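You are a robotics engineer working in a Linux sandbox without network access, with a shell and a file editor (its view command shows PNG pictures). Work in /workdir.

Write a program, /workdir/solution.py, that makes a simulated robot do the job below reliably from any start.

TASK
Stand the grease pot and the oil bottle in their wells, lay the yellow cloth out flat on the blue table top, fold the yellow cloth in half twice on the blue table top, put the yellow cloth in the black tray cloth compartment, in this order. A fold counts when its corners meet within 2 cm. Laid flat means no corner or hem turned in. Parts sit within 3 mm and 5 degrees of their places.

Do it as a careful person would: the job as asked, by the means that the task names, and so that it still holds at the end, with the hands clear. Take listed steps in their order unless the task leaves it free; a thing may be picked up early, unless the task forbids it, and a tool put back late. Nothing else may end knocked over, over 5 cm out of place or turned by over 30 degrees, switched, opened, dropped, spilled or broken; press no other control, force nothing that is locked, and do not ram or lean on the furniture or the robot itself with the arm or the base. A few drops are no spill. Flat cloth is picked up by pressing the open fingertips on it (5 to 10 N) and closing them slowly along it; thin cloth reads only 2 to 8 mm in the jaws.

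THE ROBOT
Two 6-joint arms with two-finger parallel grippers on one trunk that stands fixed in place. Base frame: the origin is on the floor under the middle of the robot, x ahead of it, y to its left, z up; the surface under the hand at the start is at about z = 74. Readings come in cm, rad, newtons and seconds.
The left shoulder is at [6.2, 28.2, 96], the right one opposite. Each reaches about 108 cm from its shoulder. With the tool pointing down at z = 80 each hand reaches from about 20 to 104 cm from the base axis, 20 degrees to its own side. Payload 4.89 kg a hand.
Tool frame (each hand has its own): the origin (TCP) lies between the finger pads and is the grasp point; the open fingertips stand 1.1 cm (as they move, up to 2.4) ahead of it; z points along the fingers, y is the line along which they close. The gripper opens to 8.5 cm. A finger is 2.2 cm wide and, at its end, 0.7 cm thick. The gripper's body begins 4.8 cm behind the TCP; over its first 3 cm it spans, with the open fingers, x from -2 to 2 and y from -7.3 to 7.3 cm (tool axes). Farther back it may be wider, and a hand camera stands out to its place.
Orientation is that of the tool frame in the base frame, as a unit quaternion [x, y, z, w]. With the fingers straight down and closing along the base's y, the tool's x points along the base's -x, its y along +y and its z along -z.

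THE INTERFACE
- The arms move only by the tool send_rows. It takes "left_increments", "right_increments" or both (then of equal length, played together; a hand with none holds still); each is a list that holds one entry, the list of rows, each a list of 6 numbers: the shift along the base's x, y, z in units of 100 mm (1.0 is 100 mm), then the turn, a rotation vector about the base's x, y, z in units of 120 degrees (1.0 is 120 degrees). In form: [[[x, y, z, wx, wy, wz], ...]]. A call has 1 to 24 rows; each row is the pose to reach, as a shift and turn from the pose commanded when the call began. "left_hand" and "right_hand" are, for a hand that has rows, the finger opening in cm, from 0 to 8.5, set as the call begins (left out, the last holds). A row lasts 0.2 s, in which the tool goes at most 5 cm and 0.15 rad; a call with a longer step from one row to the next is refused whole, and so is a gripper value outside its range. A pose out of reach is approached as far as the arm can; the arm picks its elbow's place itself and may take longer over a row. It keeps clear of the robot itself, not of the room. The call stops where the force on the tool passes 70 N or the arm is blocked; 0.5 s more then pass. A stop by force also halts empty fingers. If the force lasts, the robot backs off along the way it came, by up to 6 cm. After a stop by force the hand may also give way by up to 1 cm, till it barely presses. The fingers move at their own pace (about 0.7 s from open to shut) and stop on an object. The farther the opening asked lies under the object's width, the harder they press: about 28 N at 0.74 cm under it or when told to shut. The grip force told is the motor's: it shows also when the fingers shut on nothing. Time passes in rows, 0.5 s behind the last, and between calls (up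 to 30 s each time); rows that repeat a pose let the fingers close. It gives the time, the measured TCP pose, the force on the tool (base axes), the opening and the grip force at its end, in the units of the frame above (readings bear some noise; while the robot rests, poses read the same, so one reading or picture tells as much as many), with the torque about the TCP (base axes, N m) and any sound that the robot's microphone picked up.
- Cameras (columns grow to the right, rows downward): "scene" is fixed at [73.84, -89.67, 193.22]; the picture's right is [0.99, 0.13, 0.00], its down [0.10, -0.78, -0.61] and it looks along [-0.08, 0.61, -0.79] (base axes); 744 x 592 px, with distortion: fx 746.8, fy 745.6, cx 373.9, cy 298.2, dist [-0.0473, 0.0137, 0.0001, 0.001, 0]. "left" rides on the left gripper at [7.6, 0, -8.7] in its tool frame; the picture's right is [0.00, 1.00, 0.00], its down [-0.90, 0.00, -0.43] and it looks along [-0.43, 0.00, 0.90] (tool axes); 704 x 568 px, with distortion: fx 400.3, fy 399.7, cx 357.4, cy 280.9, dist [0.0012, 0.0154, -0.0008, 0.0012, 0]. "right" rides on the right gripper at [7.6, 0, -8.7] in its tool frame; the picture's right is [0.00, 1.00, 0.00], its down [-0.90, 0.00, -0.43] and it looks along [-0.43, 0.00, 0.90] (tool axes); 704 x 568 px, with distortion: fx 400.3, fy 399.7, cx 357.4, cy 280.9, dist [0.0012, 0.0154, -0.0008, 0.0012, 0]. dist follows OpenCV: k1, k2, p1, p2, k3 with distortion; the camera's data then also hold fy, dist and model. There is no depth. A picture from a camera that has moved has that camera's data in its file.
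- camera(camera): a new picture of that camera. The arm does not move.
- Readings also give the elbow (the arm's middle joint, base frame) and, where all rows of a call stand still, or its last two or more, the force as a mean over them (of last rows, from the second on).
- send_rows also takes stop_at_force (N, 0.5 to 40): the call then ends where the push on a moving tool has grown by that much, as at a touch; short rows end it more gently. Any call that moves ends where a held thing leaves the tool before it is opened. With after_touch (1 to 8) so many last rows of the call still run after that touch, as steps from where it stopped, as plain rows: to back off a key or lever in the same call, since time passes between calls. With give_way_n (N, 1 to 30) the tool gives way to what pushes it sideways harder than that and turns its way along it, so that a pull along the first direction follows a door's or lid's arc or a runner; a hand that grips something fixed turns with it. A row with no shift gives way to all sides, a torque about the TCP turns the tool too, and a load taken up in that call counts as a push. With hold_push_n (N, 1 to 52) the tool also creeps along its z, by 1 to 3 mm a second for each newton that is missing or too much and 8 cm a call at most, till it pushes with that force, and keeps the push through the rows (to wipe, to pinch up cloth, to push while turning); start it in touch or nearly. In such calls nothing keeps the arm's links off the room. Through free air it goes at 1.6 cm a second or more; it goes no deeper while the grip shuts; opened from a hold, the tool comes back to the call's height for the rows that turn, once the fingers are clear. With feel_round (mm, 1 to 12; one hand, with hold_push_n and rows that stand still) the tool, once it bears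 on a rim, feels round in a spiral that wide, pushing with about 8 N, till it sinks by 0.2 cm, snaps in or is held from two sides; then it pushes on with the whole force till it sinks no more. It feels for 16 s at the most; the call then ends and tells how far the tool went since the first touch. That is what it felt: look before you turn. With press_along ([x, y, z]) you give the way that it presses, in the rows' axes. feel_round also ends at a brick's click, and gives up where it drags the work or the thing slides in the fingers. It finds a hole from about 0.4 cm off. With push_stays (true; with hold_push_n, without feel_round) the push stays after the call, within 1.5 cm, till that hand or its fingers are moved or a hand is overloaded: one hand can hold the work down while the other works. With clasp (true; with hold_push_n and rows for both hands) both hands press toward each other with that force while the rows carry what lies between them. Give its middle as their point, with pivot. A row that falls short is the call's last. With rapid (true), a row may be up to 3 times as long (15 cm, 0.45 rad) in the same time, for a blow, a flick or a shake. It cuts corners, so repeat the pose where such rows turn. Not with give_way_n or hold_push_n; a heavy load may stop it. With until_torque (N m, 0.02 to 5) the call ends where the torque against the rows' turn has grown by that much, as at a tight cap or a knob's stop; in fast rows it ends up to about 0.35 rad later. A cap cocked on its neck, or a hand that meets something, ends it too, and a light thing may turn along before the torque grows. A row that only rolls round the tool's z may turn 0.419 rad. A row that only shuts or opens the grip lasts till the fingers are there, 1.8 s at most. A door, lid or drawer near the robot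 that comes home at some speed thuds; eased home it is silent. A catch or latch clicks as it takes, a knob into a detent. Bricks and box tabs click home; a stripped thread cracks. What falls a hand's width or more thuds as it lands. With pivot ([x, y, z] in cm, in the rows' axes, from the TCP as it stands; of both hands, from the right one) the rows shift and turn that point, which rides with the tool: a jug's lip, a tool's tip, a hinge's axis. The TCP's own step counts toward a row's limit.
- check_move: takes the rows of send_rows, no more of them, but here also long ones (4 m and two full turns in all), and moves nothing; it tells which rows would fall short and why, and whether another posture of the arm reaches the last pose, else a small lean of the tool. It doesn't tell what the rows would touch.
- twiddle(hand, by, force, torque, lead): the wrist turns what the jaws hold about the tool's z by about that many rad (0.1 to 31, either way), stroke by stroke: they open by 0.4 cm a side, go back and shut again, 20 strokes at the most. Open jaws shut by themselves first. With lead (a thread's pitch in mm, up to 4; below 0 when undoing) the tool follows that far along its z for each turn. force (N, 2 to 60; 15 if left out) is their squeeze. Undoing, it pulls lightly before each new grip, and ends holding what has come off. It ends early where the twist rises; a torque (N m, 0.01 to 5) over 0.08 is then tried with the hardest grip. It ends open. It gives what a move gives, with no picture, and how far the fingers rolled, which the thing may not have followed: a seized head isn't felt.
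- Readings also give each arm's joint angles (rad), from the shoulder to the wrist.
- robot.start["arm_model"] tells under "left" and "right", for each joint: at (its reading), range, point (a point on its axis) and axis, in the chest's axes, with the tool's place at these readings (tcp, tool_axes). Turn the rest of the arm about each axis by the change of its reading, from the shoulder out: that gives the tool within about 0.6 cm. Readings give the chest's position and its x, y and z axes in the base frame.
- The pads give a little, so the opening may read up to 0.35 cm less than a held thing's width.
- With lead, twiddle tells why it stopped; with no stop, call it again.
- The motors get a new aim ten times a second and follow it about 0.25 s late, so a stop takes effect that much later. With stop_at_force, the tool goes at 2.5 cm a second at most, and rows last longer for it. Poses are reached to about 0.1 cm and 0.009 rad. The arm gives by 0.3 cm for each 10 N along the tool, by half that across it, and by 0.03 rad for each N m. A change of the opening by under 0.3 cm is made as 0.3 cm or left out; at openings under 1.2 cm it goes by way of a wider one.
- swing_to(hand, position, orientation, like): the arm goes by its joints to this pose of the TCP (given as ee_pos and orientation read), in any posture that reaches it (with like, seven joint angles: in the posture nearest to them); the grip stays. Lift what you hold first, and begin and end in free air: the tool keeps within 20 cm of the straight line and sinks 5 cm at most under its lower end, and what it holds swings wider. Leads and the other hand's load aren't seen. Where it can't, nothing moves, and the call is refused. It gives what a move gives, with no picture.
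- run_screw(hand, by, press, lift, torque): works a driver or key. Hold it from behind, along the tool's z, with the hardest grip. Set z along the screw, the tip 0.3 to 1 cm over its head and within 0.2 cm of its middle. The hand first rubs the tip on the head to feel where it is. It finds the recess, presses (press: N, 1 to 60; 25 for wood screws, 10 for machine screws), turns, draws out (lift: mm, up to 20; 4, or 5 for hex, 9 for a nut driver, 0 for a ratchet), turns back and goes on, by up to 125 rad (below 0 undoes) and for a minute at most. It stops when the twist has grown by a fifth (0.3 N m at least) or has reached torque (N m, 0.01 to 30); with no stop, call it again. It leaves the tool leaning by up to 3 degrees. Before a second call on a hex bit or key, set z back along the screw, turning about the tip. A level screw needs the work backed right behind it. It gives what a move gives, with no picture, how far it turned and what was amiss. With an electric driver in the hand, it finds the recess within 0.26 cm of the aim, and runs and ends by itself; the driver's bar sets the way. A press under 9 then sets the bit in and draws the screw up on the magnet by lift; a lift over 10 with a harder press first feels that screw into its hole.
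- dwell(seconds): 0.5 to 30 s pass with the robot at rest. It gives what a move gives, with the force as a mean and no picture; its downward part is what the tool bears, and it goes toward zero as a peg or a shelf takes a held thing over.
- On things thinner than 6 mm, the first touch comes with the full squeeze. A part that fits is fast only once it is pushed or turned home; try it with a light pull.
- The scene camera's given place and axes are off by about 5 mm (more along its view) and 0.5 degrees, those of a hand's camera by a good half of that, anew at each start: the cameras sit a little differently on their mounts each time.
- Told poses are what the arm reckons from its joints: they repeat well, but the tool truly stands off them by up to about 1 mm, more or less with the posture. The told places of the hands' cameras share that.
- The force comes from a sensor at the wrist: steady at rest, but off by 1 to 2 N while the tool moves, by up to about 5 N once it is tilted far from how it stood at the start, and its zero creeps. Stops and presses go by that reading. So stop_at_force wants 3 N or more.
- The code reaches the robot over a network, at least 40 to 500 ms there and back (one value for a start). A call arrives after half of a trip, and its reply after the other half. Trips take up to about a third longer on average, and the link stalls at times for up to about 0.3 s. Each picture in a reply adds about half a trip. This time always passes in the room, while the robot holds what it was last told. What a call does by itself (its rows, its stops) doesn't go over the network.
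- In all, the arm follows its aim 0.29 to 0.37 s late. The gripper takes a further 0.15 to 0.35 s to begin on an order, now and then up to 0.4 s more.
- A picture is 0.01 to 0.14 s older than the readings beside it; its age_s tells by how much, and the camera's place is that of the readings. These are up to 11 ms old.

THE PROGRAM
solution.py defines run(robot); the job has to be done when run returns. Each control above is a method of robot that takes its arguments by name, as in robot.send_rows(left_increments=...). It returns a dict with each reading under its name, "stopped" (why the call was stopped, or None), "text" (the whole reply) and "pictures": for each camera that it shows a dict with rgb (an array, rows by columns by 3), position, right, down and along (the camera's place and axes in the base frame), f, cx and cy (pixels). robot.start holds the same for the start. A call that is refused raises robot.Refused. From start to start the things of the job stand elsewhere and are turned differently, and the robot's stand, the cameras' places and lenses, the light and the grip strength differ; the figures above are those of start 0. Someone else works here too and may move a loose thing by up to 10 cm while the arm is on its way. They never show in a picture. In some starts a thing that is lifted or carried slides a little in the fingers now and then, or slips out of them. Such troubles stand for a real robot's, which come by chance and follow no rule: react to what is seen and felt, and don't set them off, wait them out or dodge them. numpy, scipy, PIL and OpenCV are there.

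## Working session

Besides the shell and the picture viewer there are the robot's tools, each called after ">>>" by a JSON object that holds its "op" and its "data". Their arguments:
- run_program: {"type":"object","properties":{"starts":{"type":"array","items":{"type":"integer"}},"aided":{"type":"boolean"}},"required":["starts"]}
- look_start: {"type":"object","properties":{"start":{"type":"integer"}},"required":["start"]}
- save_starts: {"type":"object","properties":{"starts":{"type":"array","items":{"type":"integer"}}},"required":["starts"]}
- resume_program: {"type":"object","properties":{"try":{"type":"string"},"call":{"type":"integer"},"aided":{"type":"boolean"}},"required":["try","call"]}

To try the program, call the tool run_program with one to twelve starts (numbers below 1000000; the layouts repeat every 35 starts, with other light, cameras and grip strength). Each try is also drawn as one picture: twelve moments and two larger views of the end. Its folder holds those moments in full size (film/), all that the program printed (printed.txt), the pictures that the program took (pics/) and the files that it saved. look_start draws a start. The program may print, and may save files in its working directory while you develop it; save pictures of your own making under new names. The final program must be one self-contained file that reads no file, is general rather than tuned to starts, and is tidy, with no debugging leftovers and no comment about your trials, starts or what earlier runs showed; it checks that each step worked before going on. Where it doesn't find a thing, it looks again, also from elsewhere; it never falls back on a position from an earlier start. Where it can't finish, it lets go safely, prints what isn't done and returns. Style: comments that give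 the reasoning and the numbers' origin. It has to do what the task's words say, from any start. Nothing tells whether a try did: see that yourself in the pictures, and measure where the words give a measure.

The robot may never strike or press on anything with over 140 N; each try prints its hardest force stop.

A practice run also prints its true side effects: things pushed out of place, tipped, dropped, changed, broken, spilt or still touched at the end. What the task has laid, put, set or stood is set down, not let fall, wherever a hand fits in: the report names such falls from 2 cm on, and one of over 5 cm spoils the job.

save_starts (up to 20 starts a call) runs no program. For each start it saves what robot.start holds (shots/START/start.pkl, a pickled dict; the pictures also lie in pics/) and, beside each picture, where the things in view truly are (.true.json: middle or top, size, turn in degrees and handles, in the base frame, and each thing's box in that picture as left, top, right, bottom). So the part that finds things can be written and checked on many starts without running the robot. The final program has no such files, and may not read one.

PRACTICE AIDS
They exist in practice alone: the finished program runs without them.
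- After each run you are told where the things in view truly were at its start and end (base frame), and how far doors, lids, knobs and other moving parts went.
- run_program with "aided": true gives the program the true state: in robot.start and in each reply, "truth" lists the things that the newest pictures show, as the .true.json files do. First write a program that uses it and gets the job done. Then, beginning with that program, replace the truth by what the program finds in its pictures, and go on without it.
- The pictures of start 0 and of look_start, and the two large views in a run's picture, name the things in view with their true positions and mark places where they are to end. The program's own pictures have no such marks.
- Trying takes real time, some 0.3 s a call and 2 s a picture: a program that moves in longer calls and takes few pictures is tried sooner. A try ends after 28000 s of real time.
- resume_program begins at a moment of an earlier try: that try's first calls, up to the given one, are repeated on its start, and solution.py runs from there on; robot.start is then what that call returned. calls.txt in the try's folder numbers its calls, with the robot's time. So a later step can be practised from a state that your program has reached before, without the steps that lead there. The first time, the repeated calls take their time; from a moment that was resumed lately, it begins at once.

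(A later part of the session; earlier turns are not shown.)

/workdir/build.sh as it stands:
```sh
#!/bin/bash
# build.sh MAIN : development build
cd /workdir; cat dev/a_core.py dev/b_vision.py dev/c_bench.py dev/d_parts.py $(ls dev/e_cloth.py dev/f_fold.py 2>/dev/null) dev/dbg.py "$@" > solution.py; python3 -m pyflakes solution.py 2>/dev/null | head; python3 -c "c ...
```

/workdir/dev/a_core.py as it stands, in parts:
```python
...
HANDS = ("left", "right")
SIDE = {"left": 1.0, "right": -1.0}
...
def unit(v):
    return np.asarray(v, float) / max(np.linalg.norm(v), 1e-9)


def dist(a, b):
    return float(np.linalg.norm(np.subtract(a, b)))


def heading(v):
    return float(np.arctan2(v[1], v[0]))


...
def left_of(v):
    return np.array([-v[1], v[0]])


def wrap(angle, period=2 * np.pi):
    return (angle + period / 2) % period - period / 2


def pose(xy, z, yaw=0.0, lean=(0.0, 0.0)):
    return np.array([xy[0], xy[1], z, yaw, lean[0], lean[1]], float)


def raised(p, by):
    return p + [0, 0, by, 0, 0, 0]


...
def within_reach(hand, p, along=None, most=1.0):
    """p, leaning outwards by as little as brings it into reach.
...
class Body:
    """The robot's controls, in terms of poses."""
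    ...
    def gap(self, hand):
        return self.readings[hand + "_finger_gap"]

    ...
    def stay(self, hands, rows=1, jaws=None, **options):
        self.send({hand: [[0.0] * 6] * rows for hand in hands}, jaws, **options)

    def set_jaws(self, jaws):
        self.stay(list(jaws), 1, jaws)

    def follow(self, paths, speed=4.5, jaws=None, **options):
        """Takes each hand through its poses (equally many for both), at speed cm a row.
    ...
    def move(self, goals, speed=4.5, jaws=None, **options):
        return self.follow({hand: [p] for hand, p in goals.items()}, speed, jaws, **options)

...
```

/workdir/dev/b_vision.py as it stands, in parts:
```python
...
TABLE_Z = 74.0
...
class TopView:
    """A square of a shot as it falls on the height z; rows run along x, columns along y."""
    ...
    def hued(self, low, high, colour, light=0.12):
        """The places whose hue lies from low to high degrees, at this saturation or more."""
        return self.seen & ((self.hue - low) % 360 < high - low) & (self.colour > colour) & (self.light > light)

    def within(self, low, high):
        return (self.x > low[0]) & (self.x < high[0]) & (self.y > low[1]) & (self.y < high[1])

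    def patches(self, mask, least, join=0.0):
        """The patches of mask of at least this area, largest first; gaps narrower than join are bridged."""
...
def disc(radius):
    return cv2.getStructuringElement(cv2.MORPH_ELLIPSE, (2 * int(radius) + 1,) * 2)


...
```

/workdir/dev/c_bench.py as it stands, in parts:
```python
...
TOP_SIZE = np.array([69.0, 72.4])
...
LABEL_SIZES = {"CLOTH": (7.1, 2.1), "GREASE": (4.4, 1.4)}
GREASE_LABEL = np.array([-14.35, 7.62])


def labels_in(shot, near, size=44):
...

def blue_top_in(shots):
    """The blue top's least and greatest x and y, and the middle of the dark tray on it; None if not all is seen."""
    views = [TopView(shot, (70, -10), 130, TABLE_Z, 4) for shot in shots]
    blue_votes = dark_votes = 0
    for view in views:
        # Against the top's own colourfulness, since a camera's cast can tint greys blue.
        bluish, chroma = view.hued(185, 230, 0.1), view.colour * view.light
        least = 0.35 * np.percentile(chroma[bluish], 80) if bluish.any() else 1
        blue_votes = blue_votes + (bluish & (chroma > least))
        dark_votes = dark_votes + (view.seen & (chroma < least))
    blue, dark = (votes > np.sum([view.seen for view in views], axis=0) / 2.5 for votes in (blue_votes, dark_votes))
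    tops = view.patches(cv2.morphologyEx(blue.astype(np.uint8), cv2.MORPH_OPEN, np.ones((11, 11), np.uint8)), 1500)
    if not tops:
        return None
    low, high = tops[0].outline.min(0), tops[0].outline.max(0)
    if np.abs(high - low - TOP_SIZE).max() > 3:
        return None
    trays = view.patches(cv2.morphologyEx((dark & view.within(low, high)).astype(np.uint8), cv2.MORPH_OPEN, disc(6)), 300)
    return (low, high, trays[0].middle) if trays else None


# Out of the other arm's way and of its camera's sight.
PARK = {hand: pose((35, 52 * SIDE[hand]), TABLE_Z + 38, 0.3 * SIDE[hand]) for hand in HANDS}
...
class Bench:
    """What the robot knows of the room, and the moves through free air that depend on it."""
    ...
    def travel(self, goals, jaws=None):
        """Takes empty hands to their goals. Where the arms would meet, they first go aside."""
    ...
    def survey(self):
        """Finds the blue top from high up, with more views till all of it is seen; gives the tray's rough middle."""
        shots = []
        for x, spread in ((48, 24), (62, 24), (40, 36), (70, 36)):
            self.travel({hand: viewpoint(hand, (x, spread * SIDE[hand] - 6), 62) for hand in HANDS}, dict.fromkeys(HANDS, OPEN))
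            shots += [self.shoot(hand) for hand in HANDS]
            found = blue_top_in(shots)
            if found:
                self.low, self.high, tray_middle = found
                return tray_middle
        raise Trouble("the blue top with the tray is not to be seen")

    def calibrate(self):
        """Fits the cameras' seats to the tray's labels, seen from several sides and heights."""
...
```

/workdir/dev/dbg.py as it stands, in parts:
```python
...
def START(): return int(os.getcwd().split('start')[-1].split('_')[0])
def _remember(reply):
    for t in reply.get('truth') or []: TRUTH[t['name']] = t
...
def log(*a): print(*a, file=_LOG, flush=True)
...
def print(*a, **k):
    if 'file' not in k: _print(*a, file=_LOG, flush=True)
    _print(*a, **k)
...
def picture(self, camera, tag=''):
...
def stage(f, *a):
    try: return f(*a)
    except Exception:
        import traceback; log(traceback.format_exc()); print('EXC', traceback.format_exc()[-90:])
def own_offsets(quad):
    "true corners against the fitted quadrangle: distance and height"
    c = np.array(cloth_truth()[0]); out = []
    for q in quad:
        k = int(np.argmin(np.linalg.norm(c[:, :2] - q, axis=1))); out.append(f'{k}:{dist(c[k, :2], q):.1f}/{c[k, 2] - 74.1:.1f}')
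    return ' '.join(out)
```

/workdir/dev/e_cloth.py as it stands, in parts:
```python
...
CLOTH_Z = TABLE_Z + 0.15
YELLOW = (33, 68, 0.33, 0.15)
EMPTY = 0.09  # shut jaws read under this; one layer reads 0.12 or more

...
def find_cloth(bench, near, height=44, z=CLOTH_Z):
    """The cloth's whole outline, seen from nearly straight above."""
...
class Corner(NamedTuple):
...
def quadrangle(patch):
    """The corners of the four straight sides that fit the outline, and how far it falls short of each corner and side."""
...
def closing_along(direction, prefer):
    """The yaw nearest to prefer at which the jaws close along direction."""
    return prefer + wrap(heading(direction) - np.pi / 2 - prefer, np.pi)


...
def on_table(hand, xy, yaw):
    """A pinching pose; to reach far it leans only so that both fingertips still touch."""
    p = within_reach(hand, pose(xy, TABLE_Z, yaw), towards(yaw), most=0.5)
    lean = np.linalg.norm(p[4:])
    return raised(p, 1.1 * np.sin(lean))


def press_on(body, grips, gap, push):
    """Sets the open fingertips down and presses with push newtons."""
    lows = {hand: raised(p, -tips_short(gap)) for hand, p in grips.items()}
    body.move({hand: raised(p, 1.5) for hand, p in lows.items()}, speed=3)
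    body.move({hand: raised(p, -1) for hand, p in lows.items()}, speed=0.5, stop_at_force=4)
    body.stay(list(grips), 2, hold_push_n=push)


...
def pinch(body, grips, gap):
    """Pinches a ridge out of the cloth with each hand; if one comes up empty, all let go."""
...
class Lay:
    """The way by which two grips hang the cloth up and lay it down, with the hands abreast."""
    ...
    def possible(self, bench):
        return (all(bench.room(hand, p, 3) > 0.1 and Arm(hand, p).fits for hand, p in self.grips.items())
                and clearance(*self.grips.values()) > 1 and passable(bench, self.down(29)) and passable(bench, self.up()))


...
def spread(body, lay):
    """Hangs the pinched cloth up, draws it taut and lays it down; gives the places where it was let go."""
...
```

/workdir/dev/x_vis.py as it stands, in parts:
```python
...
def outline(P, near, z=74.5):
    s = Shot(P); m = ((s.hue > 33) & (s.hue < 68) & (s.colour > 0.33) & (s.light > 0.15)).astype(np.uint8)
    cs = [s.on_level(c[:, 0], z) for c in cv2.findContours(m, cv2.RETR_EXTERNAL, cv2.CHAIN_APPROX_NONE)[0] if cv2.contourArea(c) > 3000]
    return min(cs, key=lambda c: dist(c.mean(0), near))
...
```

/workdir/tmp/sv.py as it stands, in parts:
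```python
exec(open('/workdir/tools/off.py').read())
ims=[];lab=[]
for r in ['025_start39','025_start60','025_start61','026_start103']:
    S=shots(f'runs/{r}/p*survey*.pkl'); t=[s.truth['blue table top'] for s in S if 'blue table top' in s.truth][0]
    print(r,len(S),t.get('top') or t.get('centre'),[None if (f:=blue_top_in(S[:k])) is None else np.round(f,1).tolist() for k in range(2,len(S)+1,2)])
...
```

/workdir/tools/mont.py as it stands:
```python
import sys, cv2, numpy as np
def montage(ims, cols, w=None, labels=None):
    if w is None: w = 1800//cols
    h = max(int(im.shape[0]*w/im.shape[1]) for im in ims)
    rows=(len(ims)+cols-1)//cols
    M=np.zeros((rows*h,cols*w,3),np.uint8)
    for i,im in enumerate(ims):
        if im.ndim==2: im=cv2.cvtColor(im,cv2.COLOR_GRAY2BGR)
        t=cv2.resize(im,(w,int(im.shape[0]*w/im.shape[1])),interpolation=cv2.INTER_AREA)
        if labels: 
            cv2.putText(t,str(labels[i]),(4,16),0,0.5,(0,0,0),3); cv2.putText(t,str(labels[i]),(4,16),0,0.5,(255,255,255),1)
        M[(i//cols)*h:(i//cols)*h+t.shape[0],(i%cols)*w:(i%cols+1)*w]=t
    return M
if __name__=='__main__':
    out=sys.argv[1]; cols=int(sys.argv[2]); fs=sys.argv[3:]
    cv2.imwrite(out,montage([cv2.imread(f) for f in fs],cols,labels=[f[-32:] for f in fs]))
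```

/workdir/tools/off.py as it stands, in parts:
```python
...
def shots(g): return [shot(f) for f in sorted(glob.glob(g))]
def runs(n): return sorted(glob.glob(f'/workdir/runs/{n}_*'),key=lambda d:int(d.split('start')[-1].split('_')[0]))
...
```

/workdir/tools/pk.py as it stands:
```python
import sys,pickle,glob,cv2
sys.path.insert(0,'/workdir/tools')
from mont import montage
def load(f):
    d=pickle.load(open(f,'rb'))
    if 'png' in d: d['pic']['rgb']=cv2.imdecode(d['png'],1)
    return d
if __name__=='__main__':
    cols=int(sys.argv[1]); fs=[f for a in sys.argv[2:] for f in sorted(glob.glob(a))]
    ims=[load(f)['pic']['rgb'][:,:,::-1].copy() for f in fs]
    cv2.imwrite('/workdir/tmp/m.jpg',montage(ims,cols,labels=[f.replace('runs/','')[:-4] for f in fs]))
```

View /workdir/tmp/m.jpg

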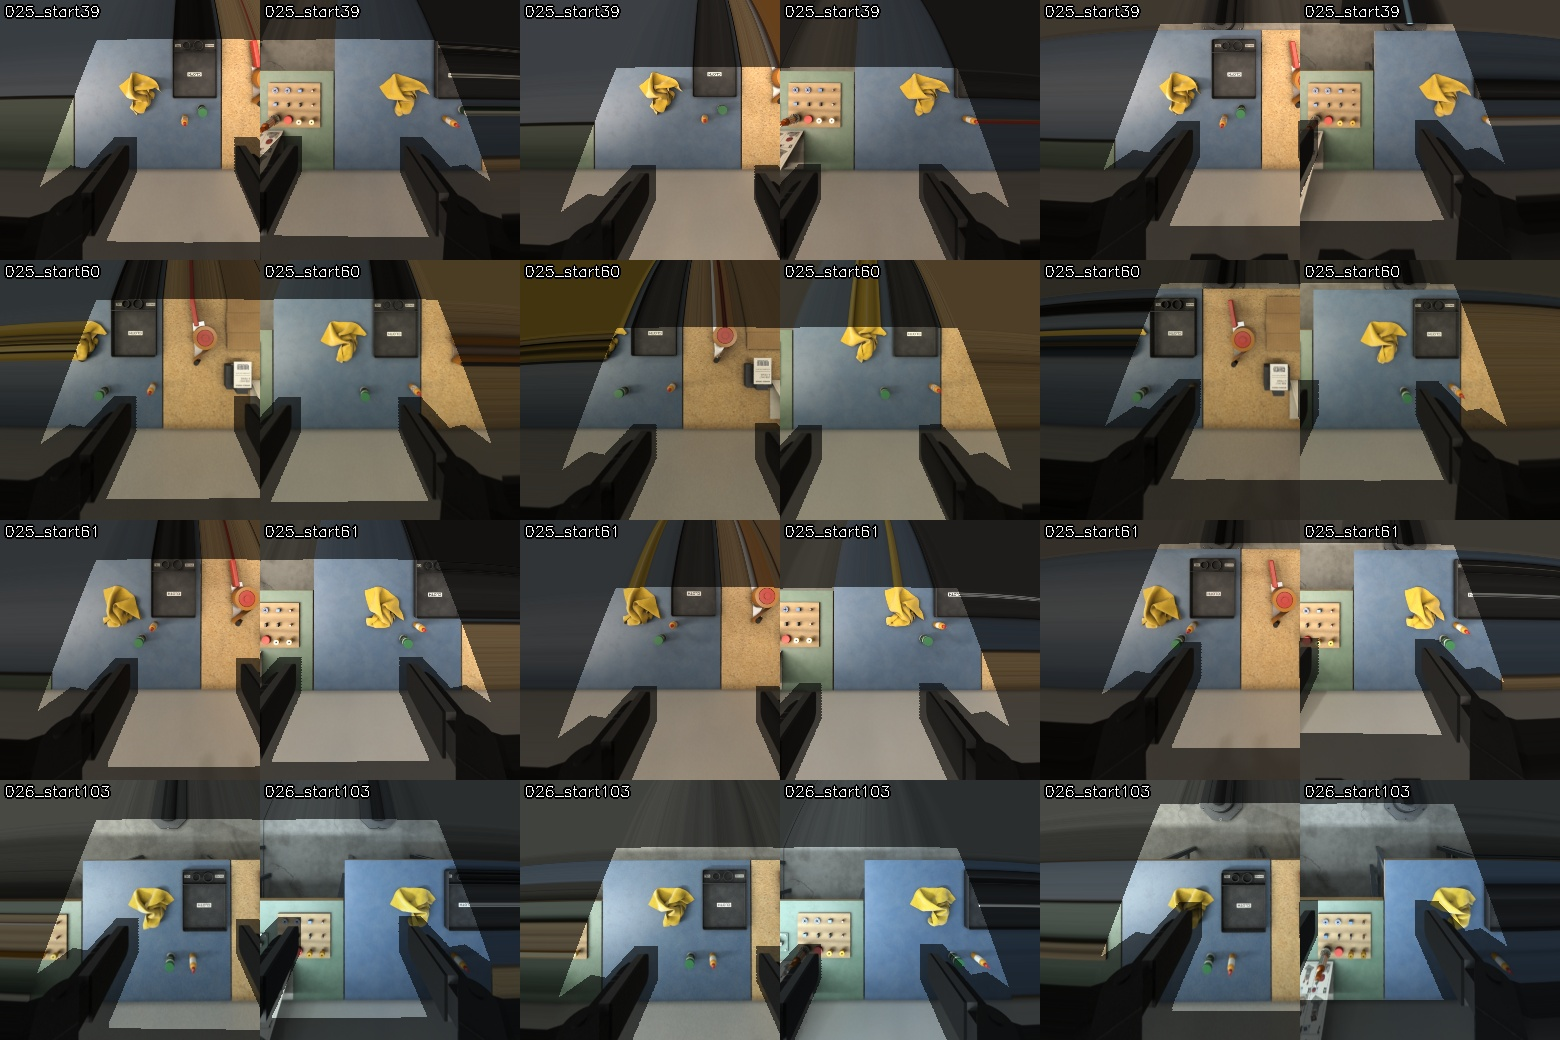

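```bash
cd /workdir; cat > tmp/sv2.py <<'E'
exec(open('/workdir/tools/off.py').read())
import inspect
src=open('/workdir/dev/c_bench.py').read(); a=src.index('def blue_top_in'); b=src.index('# Out of the other')
exec(src[a:b].replace("    if np.abs(high - low","    print(low,high,high-low); cv2.imwrite('/workdir/tmp/b.png',np.hstack([blue,dark]).astype(np.uint8)*255)\n    if np.abs(high - low").replace("    return (low, high, trays","    print(len(trays))\n    return (low, high, trays"))
for r in ['025_start39','025_start60','025_start61']:
    S=shots(f'runs/{r}/p*survey*.pkl'); print(r, blue_top_in(S))
E
python3 tmp/sv2.py; cat > tmp/shear.py <<'E'
import re,glob,numpy as np,ast
for f in sorted(glob.glob('/workdir/runs/026_*/log.txt')):
    out=[]
    for l in open(f):
        if l.startswith('CLOTH'):
            m=re.search(r'\((\[\[.*?\]\]), ([\d.]+),',l)
            if m and float(m[2])>0.92:
                c=np.array(ast.literal_eval(m[1])); d=lambda i,j:np.linalg.norm(c[i,:2]-c[j,:2])
                out.append(f'{m[2]} sh {abs(d(0,2)-d(1,3))/1.414:.1f}')
    print(f.split('/')[-2],out)
E
python3 tmp/shear.py
```

```text
[ 20.  -37.5] [89.75 35.  ] [69.75 72.5 ]
0
025_start39 None
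[ 19.25 -68.5 ] [89.25  5.75] [70.   74.25]
0
025_start60 None
[ 19.5  -48.25] [89.75 24.75] [70.25 73.  ]
0
025_start61 None
026_start103 []
026_start70 ['0.97 sh 0.8']
026_start71 ['0.98 sh 1.0']
026_start74 []
026_start75 ['0.95 sh 2.3', '0.93 sh 2.1', '0.98 sh 3.1']
026_start76 ['0.94 sh 1.3', '0.98 sh 3.1']
026_start77 []
026_start82 ['0.97 sh 2.2', '0.97 sh 1.7', '0.97 sh 3.1', '0.97 sh 4.4', '0.97 sh 2.6', '0.98 sh 0.6', '0.99 sh 1.6']
026_start83 ['0.98 sh 2.4']
026_start94 ['0.99 sh 1.6']
026_start95 []
026_start99 ['0.97 sh 0.1']
```

```bash
cd /workdir; grep -h QUAD runs/026_*/log.txt | python3 -c "
import sys,ast,numpy as np
for l in sys.stdin:
    c=np.array(ast.literal_eval(l[l.index('[['):])); d=lambda i,j:np.linalg.norm(c[i]-c[j])
    print(l[5:l.index('[[')], 'shear %.1f'%((d(0,2)-d(1,3))/1.414))"
```

```text
971 [31.2 30.9 31.  31.5] [0.  0.2 0.3 0.3] [0.1 0.4 0.1 0.3]  shear -0.6
986 [31.5 31.4 31.2 31.5] [0.1 0.4 0.  0.6] [0.1 0.5 0.2 0.1]  shear 0.3
946 [31.3 31.2 29.9 31.1] [0.4 1.3 0.6 1.1] [0.2 0.5 0.4 0.3]  shear -0.2
938 [31.4 28.2 31.5 31.9] [1.2 0.1 0.4 1.3] [0.3 0.1 0.4 0.9]  shear -1.1
978 [31.2 31.5 31.2 31.7] [1.6 0.1 1.8 0. ] [0.2 0.1 0.3 0.3]  shear 0.2
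937 [29.7 31.6 32.2 29.2] [1.2 0.4 0.4 0. ] [0.1 0.2 0.8 0.3]  shear 0.3
979 [30.3 31.9 31.5 31.6] [0.8 0.1 0.9 0.1] [0.2 0.1 0.2 0.5]  shear -0.4
969 [31.3 30.8 31.5 31.4] [2.1 0.2 0.3 0.7] [0.8 0.2 0.2 0.5]  shear -0.6
970 [30.9 31.4 31.3 31.5] [2.  0.3 0.8 0.3] [1.  0.3 0.3 0.8]  shear -0.0
966 [31.3 31.2 31.5 30.9] [2.2 0.4 1.3 0.5] [0.2 0.4 0.4 0.2]  shear -0.0
966 [31.3 31.2 30.7 31.9] [2.4 0.6 2.2 0.3] [0.1 0.1 0.1 0.4]  shear 0.1
968 [31.1 31.1 31.9 31. ] [1.6 0.6 2.1 0.2] [0.5 0.1 0.2 0.1]  shear 0.4
974 [31.  31.1 31.2 32.1] [0.6 0.8 2.1 0.2] [0.2 0.3 0.2 0.2]  shear 0.2
992 [31.  31.7 31.8 31.8] [0.6 0.3 2.  0.3] [0.2 0.2 0.2 0.2]  shear -0.2
978 [30.8 31.4 31.2 31.8] [0.7 0.2 0.5 0.3] [0.3 0.1 0.4 0.2]  shear -0.4
974 [30.8 31.6 30.9 31.7] [0.8 0.6 0.5 0.5] [0.2 0.1 0.2 0.2]  shear -0.0
970 [30.9 31.3 31.2 31.1] [0.6 0.4 0.3 0.5] [0.3 0.3 0.1 0.3]  shear -0.2
```

View /workdir/tmp/b.png

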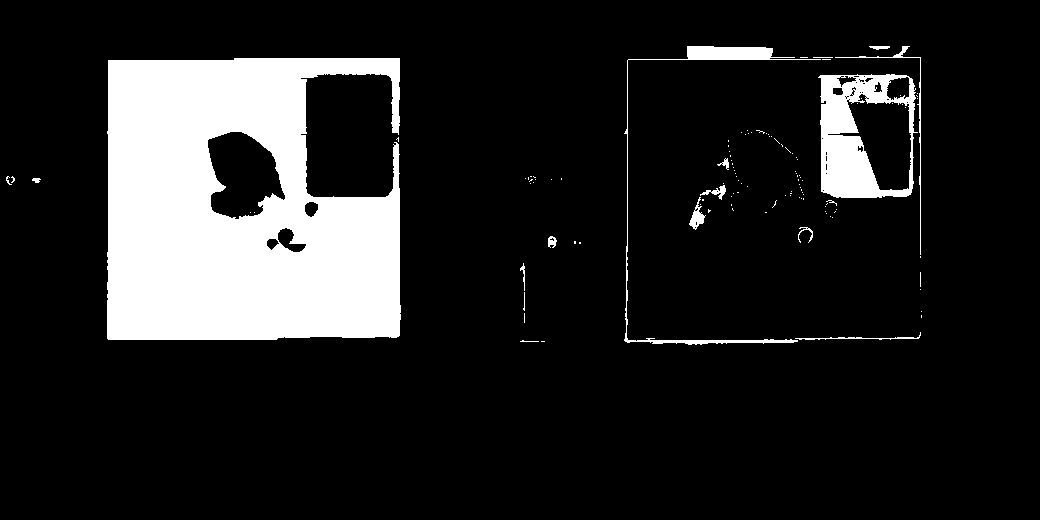

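```bash
cd /workdir; python3 - <<'E'
import re
s=open('dev/c_bench.py').read()
a=s.index('def blue_top_in'); b=s.index('# Out of the other')
s=s[:a]+'''def blue_top_in(shots):
    """The blue top's least and greatest x and y, and the middle of the tray on it; None if not all is seen."""
    views = [TopView(shot, (70, -10), 130, TABLE_Z, 4) for shot in shots]
    blue_votes = 0
    for view in views:
        # Against the top's own colourfulness, since a camera's cast can tint greys blue.
        bluish, chroma = view.hued(185, 230, 0.1), view.colour * view.light
        blue_votes = blue_votes + (bluish & (chroma > (0.35 * np.percentile(chroma[bluish], 80) if bluish.any() else 1)))
    voters = np.sum([view.seen for view in views], axis=0)
    blue = blue_votes > voters / 2.5
    tops = view.patches(cv2.morphologyEx(blue.astype(np.uint8), cv2.MORPH_OPEN, np.ones((11, 11), np.uint8)), 1500)
    if not tops:
        return None
    low, high = tops[0].outline.min(0), tops[0].outline.max(0)
    if np.abs(high - low - TOP_SIZE).max() > 3:
        return None
    rest = (voters > 0) & view.within(low, high) & ~blue & ~np.any([view.hued(*YELLOW) & (view.light > 0.4) for view in views], axis=0)
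    trays = view.patches(cv2.morphologyEx(rest.astype(np.uint8), cv2.MORPH_OPEN, disc(10)), 300)
    return (low, high, trays[0].middle) if trays else None


'''+s[b:]
s=s.replace('GREASE_LABEL = np.array([-14.35, 7.62])\n','GREASE_LABEL = np.array([-14.35, 7.62])\nYELLOW = (33, 68, 0.33, 0.15)  # hue from, hue to, least saturation, least brightness\n')
s=s.replace("((48, 24), (62, 24), (40, 36), (70, 36))","((39, 26), (60, 24), (34, 38), (72, 36))")
open('dev/c_bench.py','w').write(s)
s=open('dev/e_cloth.py').read().replace("YELLOW = (33, 68, 0.33, 0.15)\n",""); open('dev/e_cloth.py','w').write(s)
E
cat > tmp/sv.py <<'E'
exec(open('/workdir/tools/off.py').read())
for r in runs('025')+runs('026'):
    S=shots(f'{r}/p0[01]*survey*.pkl'); T={}
    for s in S: T.update(s.truth)
    f=blue_top_in(S); c=np.array(T['blue table top']['top'][:2])
    print(r[-8:],len(S),c,None if f is None else ((f[0]-c+TOP_SIZE/2).round(1),(f[1]-c-TOP_SIZE/2).round(1),(f[2]-T['black tray']['centre'][:2]).round(1)))
E
python3 tmp/sv.py
cat > dev/e19.py <<'E'
def own(): return np.array(TRUTH['yellow cloth']['own_corners'])
def see(bench, near, tag):
    cloth = find_cloth(bench, near, 46); q, missing, dents = quadrangle(cloth)
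    log('SEE', tag, round(cloth.area), missing.round(1), dents.round(1), own_offsets(q))
    return cloth, q
def relay(bench, q, far, kind, depth, gap, flip, release):
    body = bench.body; m = q.mean(0); o = np.argsort(q[:, 0]); idx = sorted(o[2:] if far else o[:2], key=lambda k: -q[k, 1])
    e = unit(q[idx[0]] - q[idx[1]]); n = left_of(e) * np.sign(left_of(e) @ (m - q[idx[0]]))
    body_way = 1.0 if (flip or not far) else -1.0   # where the cloth lies from the hands at the end
    G, hang, end, out = {}, {}, {}, {}
    for h, k in zip(HANDS, idx):
        side = -SIDE[h] * e; diag = unit(n + side); prefer = -SIDE[h] * 1.57
        xy, close = {'diag': (depth * diag, diag), 'across': (depth * diag, left_of(diag)), 'along': (depth * side + 1.2 * n, side), 'hem': (depth * n + 1.3 * side, n)}[kind]
        yaw = closing_along(close, prefer if kind != 'along' else 0); G[h] = on_table(h, q[k] + xy, yaw)
        base = yaw + wrap(np.pi / 2 - heading(e))
        twist = wrap(heading(n) - heading(diag)) if kind == 'diag' else 0
        hang[h] = base + twist; end[h] = hang[h] if release == 'pat' else base + 2 * twist * flip
        out[h] = unit([-body_way, SIDE[h] * (kind != 'hem')])
    bench.travel({h: raised(p, 8) for h, p in G.items()}, dict.fromkeys(HANDS, gap))
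    press_on(body, G, gap, 6); body.set_jaws(dict.fromkeys(HANDS, 0)); gaps = [body.gap(h) for h in HANDS]
    for h in HANDS: body.picture(h, 'pinched')
    if min(gaps) < 0.09:
        body.set_jaws(dict.fromkeys(HANDS, 3)); log('RELAY empty', gaps); return []
    W = bench.tray.origin[1] - 33.5; w = dist(G['left'][:2], G['right'][:2]) - 1.5
    x0, x1 = (82, 44) if body_way > 0 else (39, 77)
    def at(x, z, w, Y): return {h: within_reach(h, pose((x, W + SIDE[h] * w / 2), TABLE_Z + z, Y[h])) for h in HANDS}
    def go(Q, speed): body.follow({h: [p[h] for p in Q] for h in HANDS}, speed=speed)
    xg = G['left'][0]; s = -body_way
    go([{h: raised(G[h], 6) + [*(2 * n - SIDE[h] * 0.5 * e), 0, 0, 0, 0] for h in HANDS}, at(xg + 9 * n[0], 25, w, hang), at(x0 + 8 * s, 36, w, hang)], 3)
    body.move(at(x0 + 8 * s, 36, 40, hang), speed=0.5, stop_at_force=3.5)
    w2 = dist(body.at('left')[:2], body.at('right')[:2]); gaps += [body.gap(h) for h in HANDS]; log('TAUT', round(w2, 1), round(w + 1.5, 1))
    w = min(w2 - 0.8, w + 4)
    go([at(x0, 33, w, hang)], 2)
    half = {h: (hang[h] + end[h]) / 2 for h in HANDS}
    go([at(x0 + 5 * s, 27, w, hang), at((x0 + x1) / 2, 15.5, w, hang), at(x1 - 6 * s, 4, w, half), at(x1, 1.3 if release == 'reverse' else 0.6, w, end)], 2.5)
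    body.picture('left', 'held'); P = {h: body.at(h) for h in HANDS}
    def by(xy, z): return {h: pose(P[h][:2] + xy * out[h], TABLE_Z + z, P[h][3], P[h][4:]) for h in HANDS}
    if release == 'pat':
        body.set_jaws(dict.fromkeys(HANDS, 3)); body.move(by(0, 6)); body.move(by(0, 3), jaws=dict.fromkeys(HANDS, 0)); body.move(by(0, -0.5), speed=0.5, stop_at_force=4)
    elif release == 'sweep':
        body.set_jaws(dict.fromkeys(HANDS, 2)); go([by(0, 0.33), by(4.5, 0.33)], 0.6)
    else:
        body.move(by(-0.5, -0.5), speed=0.4, stop_at_force=4); body.stay(HANDS, 2, dict.fromkeys(HANDS, 1.3)); body.stay(HANDS, 2, hold_push_n=4)
        body.stay(HANDS, 4, dict.fromkeys(HANDS, gap + 0.5), hold_push_n=4)
    body.move({h: raised(body.at(h), 7) for h in HANDS})
    for h in HANDS: body.picture(h, 'released')
    log('RELAY', gaps); return idx
VAR = [('diag', 1.2, 3, 1, 'pat'), ('diag', 1.2, 3, 1, 'sweep'), ('diag', 1.6, 3, 1, 'sweep'), ('diag', 1.6, 3, 0, 'sweep'),
       ('diag', 2.6, 3, 0, 'reverse'), ('diag', 2.2, 2.2, 0, 'reverse'), ('diag', 3.3, 3, 0, 'reverse'), ('across', 2.4, 2.5, 0, 'reverse'),
       ('along', 2.3, 2.5, 0, 'reverse'), ('hem', 2.3, 2.5, 0, 'reverse'), ('hem', 1.3, 2.5, 1, 'sweep'), ('diag', 0.8, 3.5, 1, 'sweep')]
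def main(robot):
    bench = Bench(Body(robot)); DEV['bench'] = bench; _remember(robot.start); body = bench.body
    bench.calibrate(); v = VAR[(START() // 35) % 12]; log('VAR', v)
    cloth = find_cloth(bench, (bench.low + bench.high) / 2 + [-5, -3]); c = own()[:, :2]
    pair = [Corner(c[k], unit(cloth.middle - c[k]), 1) for k in (2, 3)]
    styles = list(itertools.product((-1, 0, 1), (0,)))
    lay = [l for l in sorted((Lay(bench, cloth, pair, both) for both in itertools.product(styles, repeat=2)), key=lambda l: l.cost) if l.possible(bench)][0]
    bench.travel({h: raised(p, 10) for h, p in lay.grips.items()}, dict.fromkeys(HANDS, 3))
    if not pinch(body, lay.grips, 3): return
    spread(body, lay); near = np.array([58, bench.tray.origin[1] - 33.5])
    cloth, q = see(bench, near, 'first')
    for k in range(4):
        if cloth.area < 880: break
        relay(bench, q, v[3] or k % 2 == 0, *v); cloth, q = see(bench, near, k)
def run(robot): stage(main, robot)
E
./build.sh dev/e19.py
```

```text
Traceback (most recent call last):
  File "/workdir/tmp/sv.py", line 6, in <module>
    print(r[-8:],len(S),c,None if f is None else ((f[0]-c+TOP_SIZE/2).round(1),(f[1]-c-TOP_SIZE/2).round(1),(f[2]-T['black tray']['centre'][:2]).round(1)))
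                                                                                                                  ~^^^^^^^^^^^^^^
KeyError: 'black tray'
```

```bash
cd /workdir; sed -i "s/(f\[2\]-T\['black tray'\]\['centre'\]\[:2\])/(f[2]-c-[-16,23.5])/" tmp/sv.py; python3 tmp/sv.py
```

```text
_start37 6 [54.8 -1.3] (array([-1.3, -0.5]), array([0.5, 0.6]), array([-0.6,  0.2]))
_start39 6 [54.8 -1.3] (array([-0.3,  0. ]), array([0.5, 0.1]), array([0. , 0.3]))
_start40 2 [ 74.8 -11.3] (array([-0.3, -0.5]), array([0.7, 0.6]), array([1.4, 0.3]))
_start41 2 [59.8  3.7] (array([-0.8, -0.8]), array([0.5, 0.1]), array([0.3, 0.9]))
_start42 2 [79.8 -6.3] (array([-0.3, -0.5]), array([0.5, 0.3]), array([1. , 0.4]))
_start49 2 [59.8 -6.3] (array([-0.3, -0.5]), array([1. , 0.6]), array([0.5, 0.5]))
_start59 2 [ 74.8 -31.3] (array([-1. , -0.2]), array([-0.5,  1.1]), array([0.3, 0.4]))
_start60 6 [ 54.8 -31.3] (array([-1., -1.]), array([-0. ,  0.8]), array([-0. ,  0.1]))
_start61 6 [ 54.8 -11.3] (array([-0.8, -0.8]), array([ 0.5, -0.2]), array([0.1, 0.1]))
_start64 6 [54.8 -1.3] (array([-1. , -0.2]), array([0.2, 0.1]), array([ 0.2, -0. ]))
_start66 2 [59.8  3.7] (array([-1. , -0.8]), array([-0.3, -0.2]), array([-0.2,  0.4]))
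_start68 2 [79.8  3.7] (array([-1.3, -0.5]), array([-0.3, -0.2]), array([0.3, 0.6]))
_start70 2 [64.8 -1.3] (array([-0.8, -0.8]), array([0.2, 0.1]), array([0.5, 0.1]))
_start71 6 [ 54.8 -11.3] (array([-0.5, -0.5]), array([0.7, 0.6]), array([0.2, 0.2]))
_start74 6 [54.8 -1.3] (array([-0.8, -0.5]), array([-0. ,  0.3]), array([-0.1,  0.1]))
_start75 2 [ 74.8 -11.3] (array([-0.5, -0.5]), array([0.5, 0.6]), array([0.7, 0.2]))
_start76 2 [59.8  3.7] (array([-0.8, -0.8]), array([1. , 0.1]), array([0.2, 1. ]))
_start77 2 [79.8 -6.3] (array([-0.8, -0.2]), array([0.5, 0.8]), array([1. , 0.6]))
_start82 2 [69.8 -6.3] (array([-0.8, -0.8]), array([0.2, 0.3]), array([0.7, 0.3]))
_start83 2 [ 74.8 -11.3] (array([-0.3, -0.8]), array([1.7, 0.8]), array([1.3, 0.3]))
_start94 2 [ 74.8 -31.3] (array([-0.8,  0. ]), array([-0. ,  0.8]), array([ 0.7, -0.1]))
_start95 6 [ 54.8 -31.3] (array([-0.5, -0.5]), array([0.2, 0.8]), array([0.4, 0.3]))
_start99 6 [54.8 -1.3] (array([-0.8, -0.8]), array([-0.3,  0.3]), array([-0.2, -0. ]))
start103 8 [79.8  3.7] (array([-0.3, -1.2]), array([1.2, 0.1]), array([0.7, 0.1]))
```

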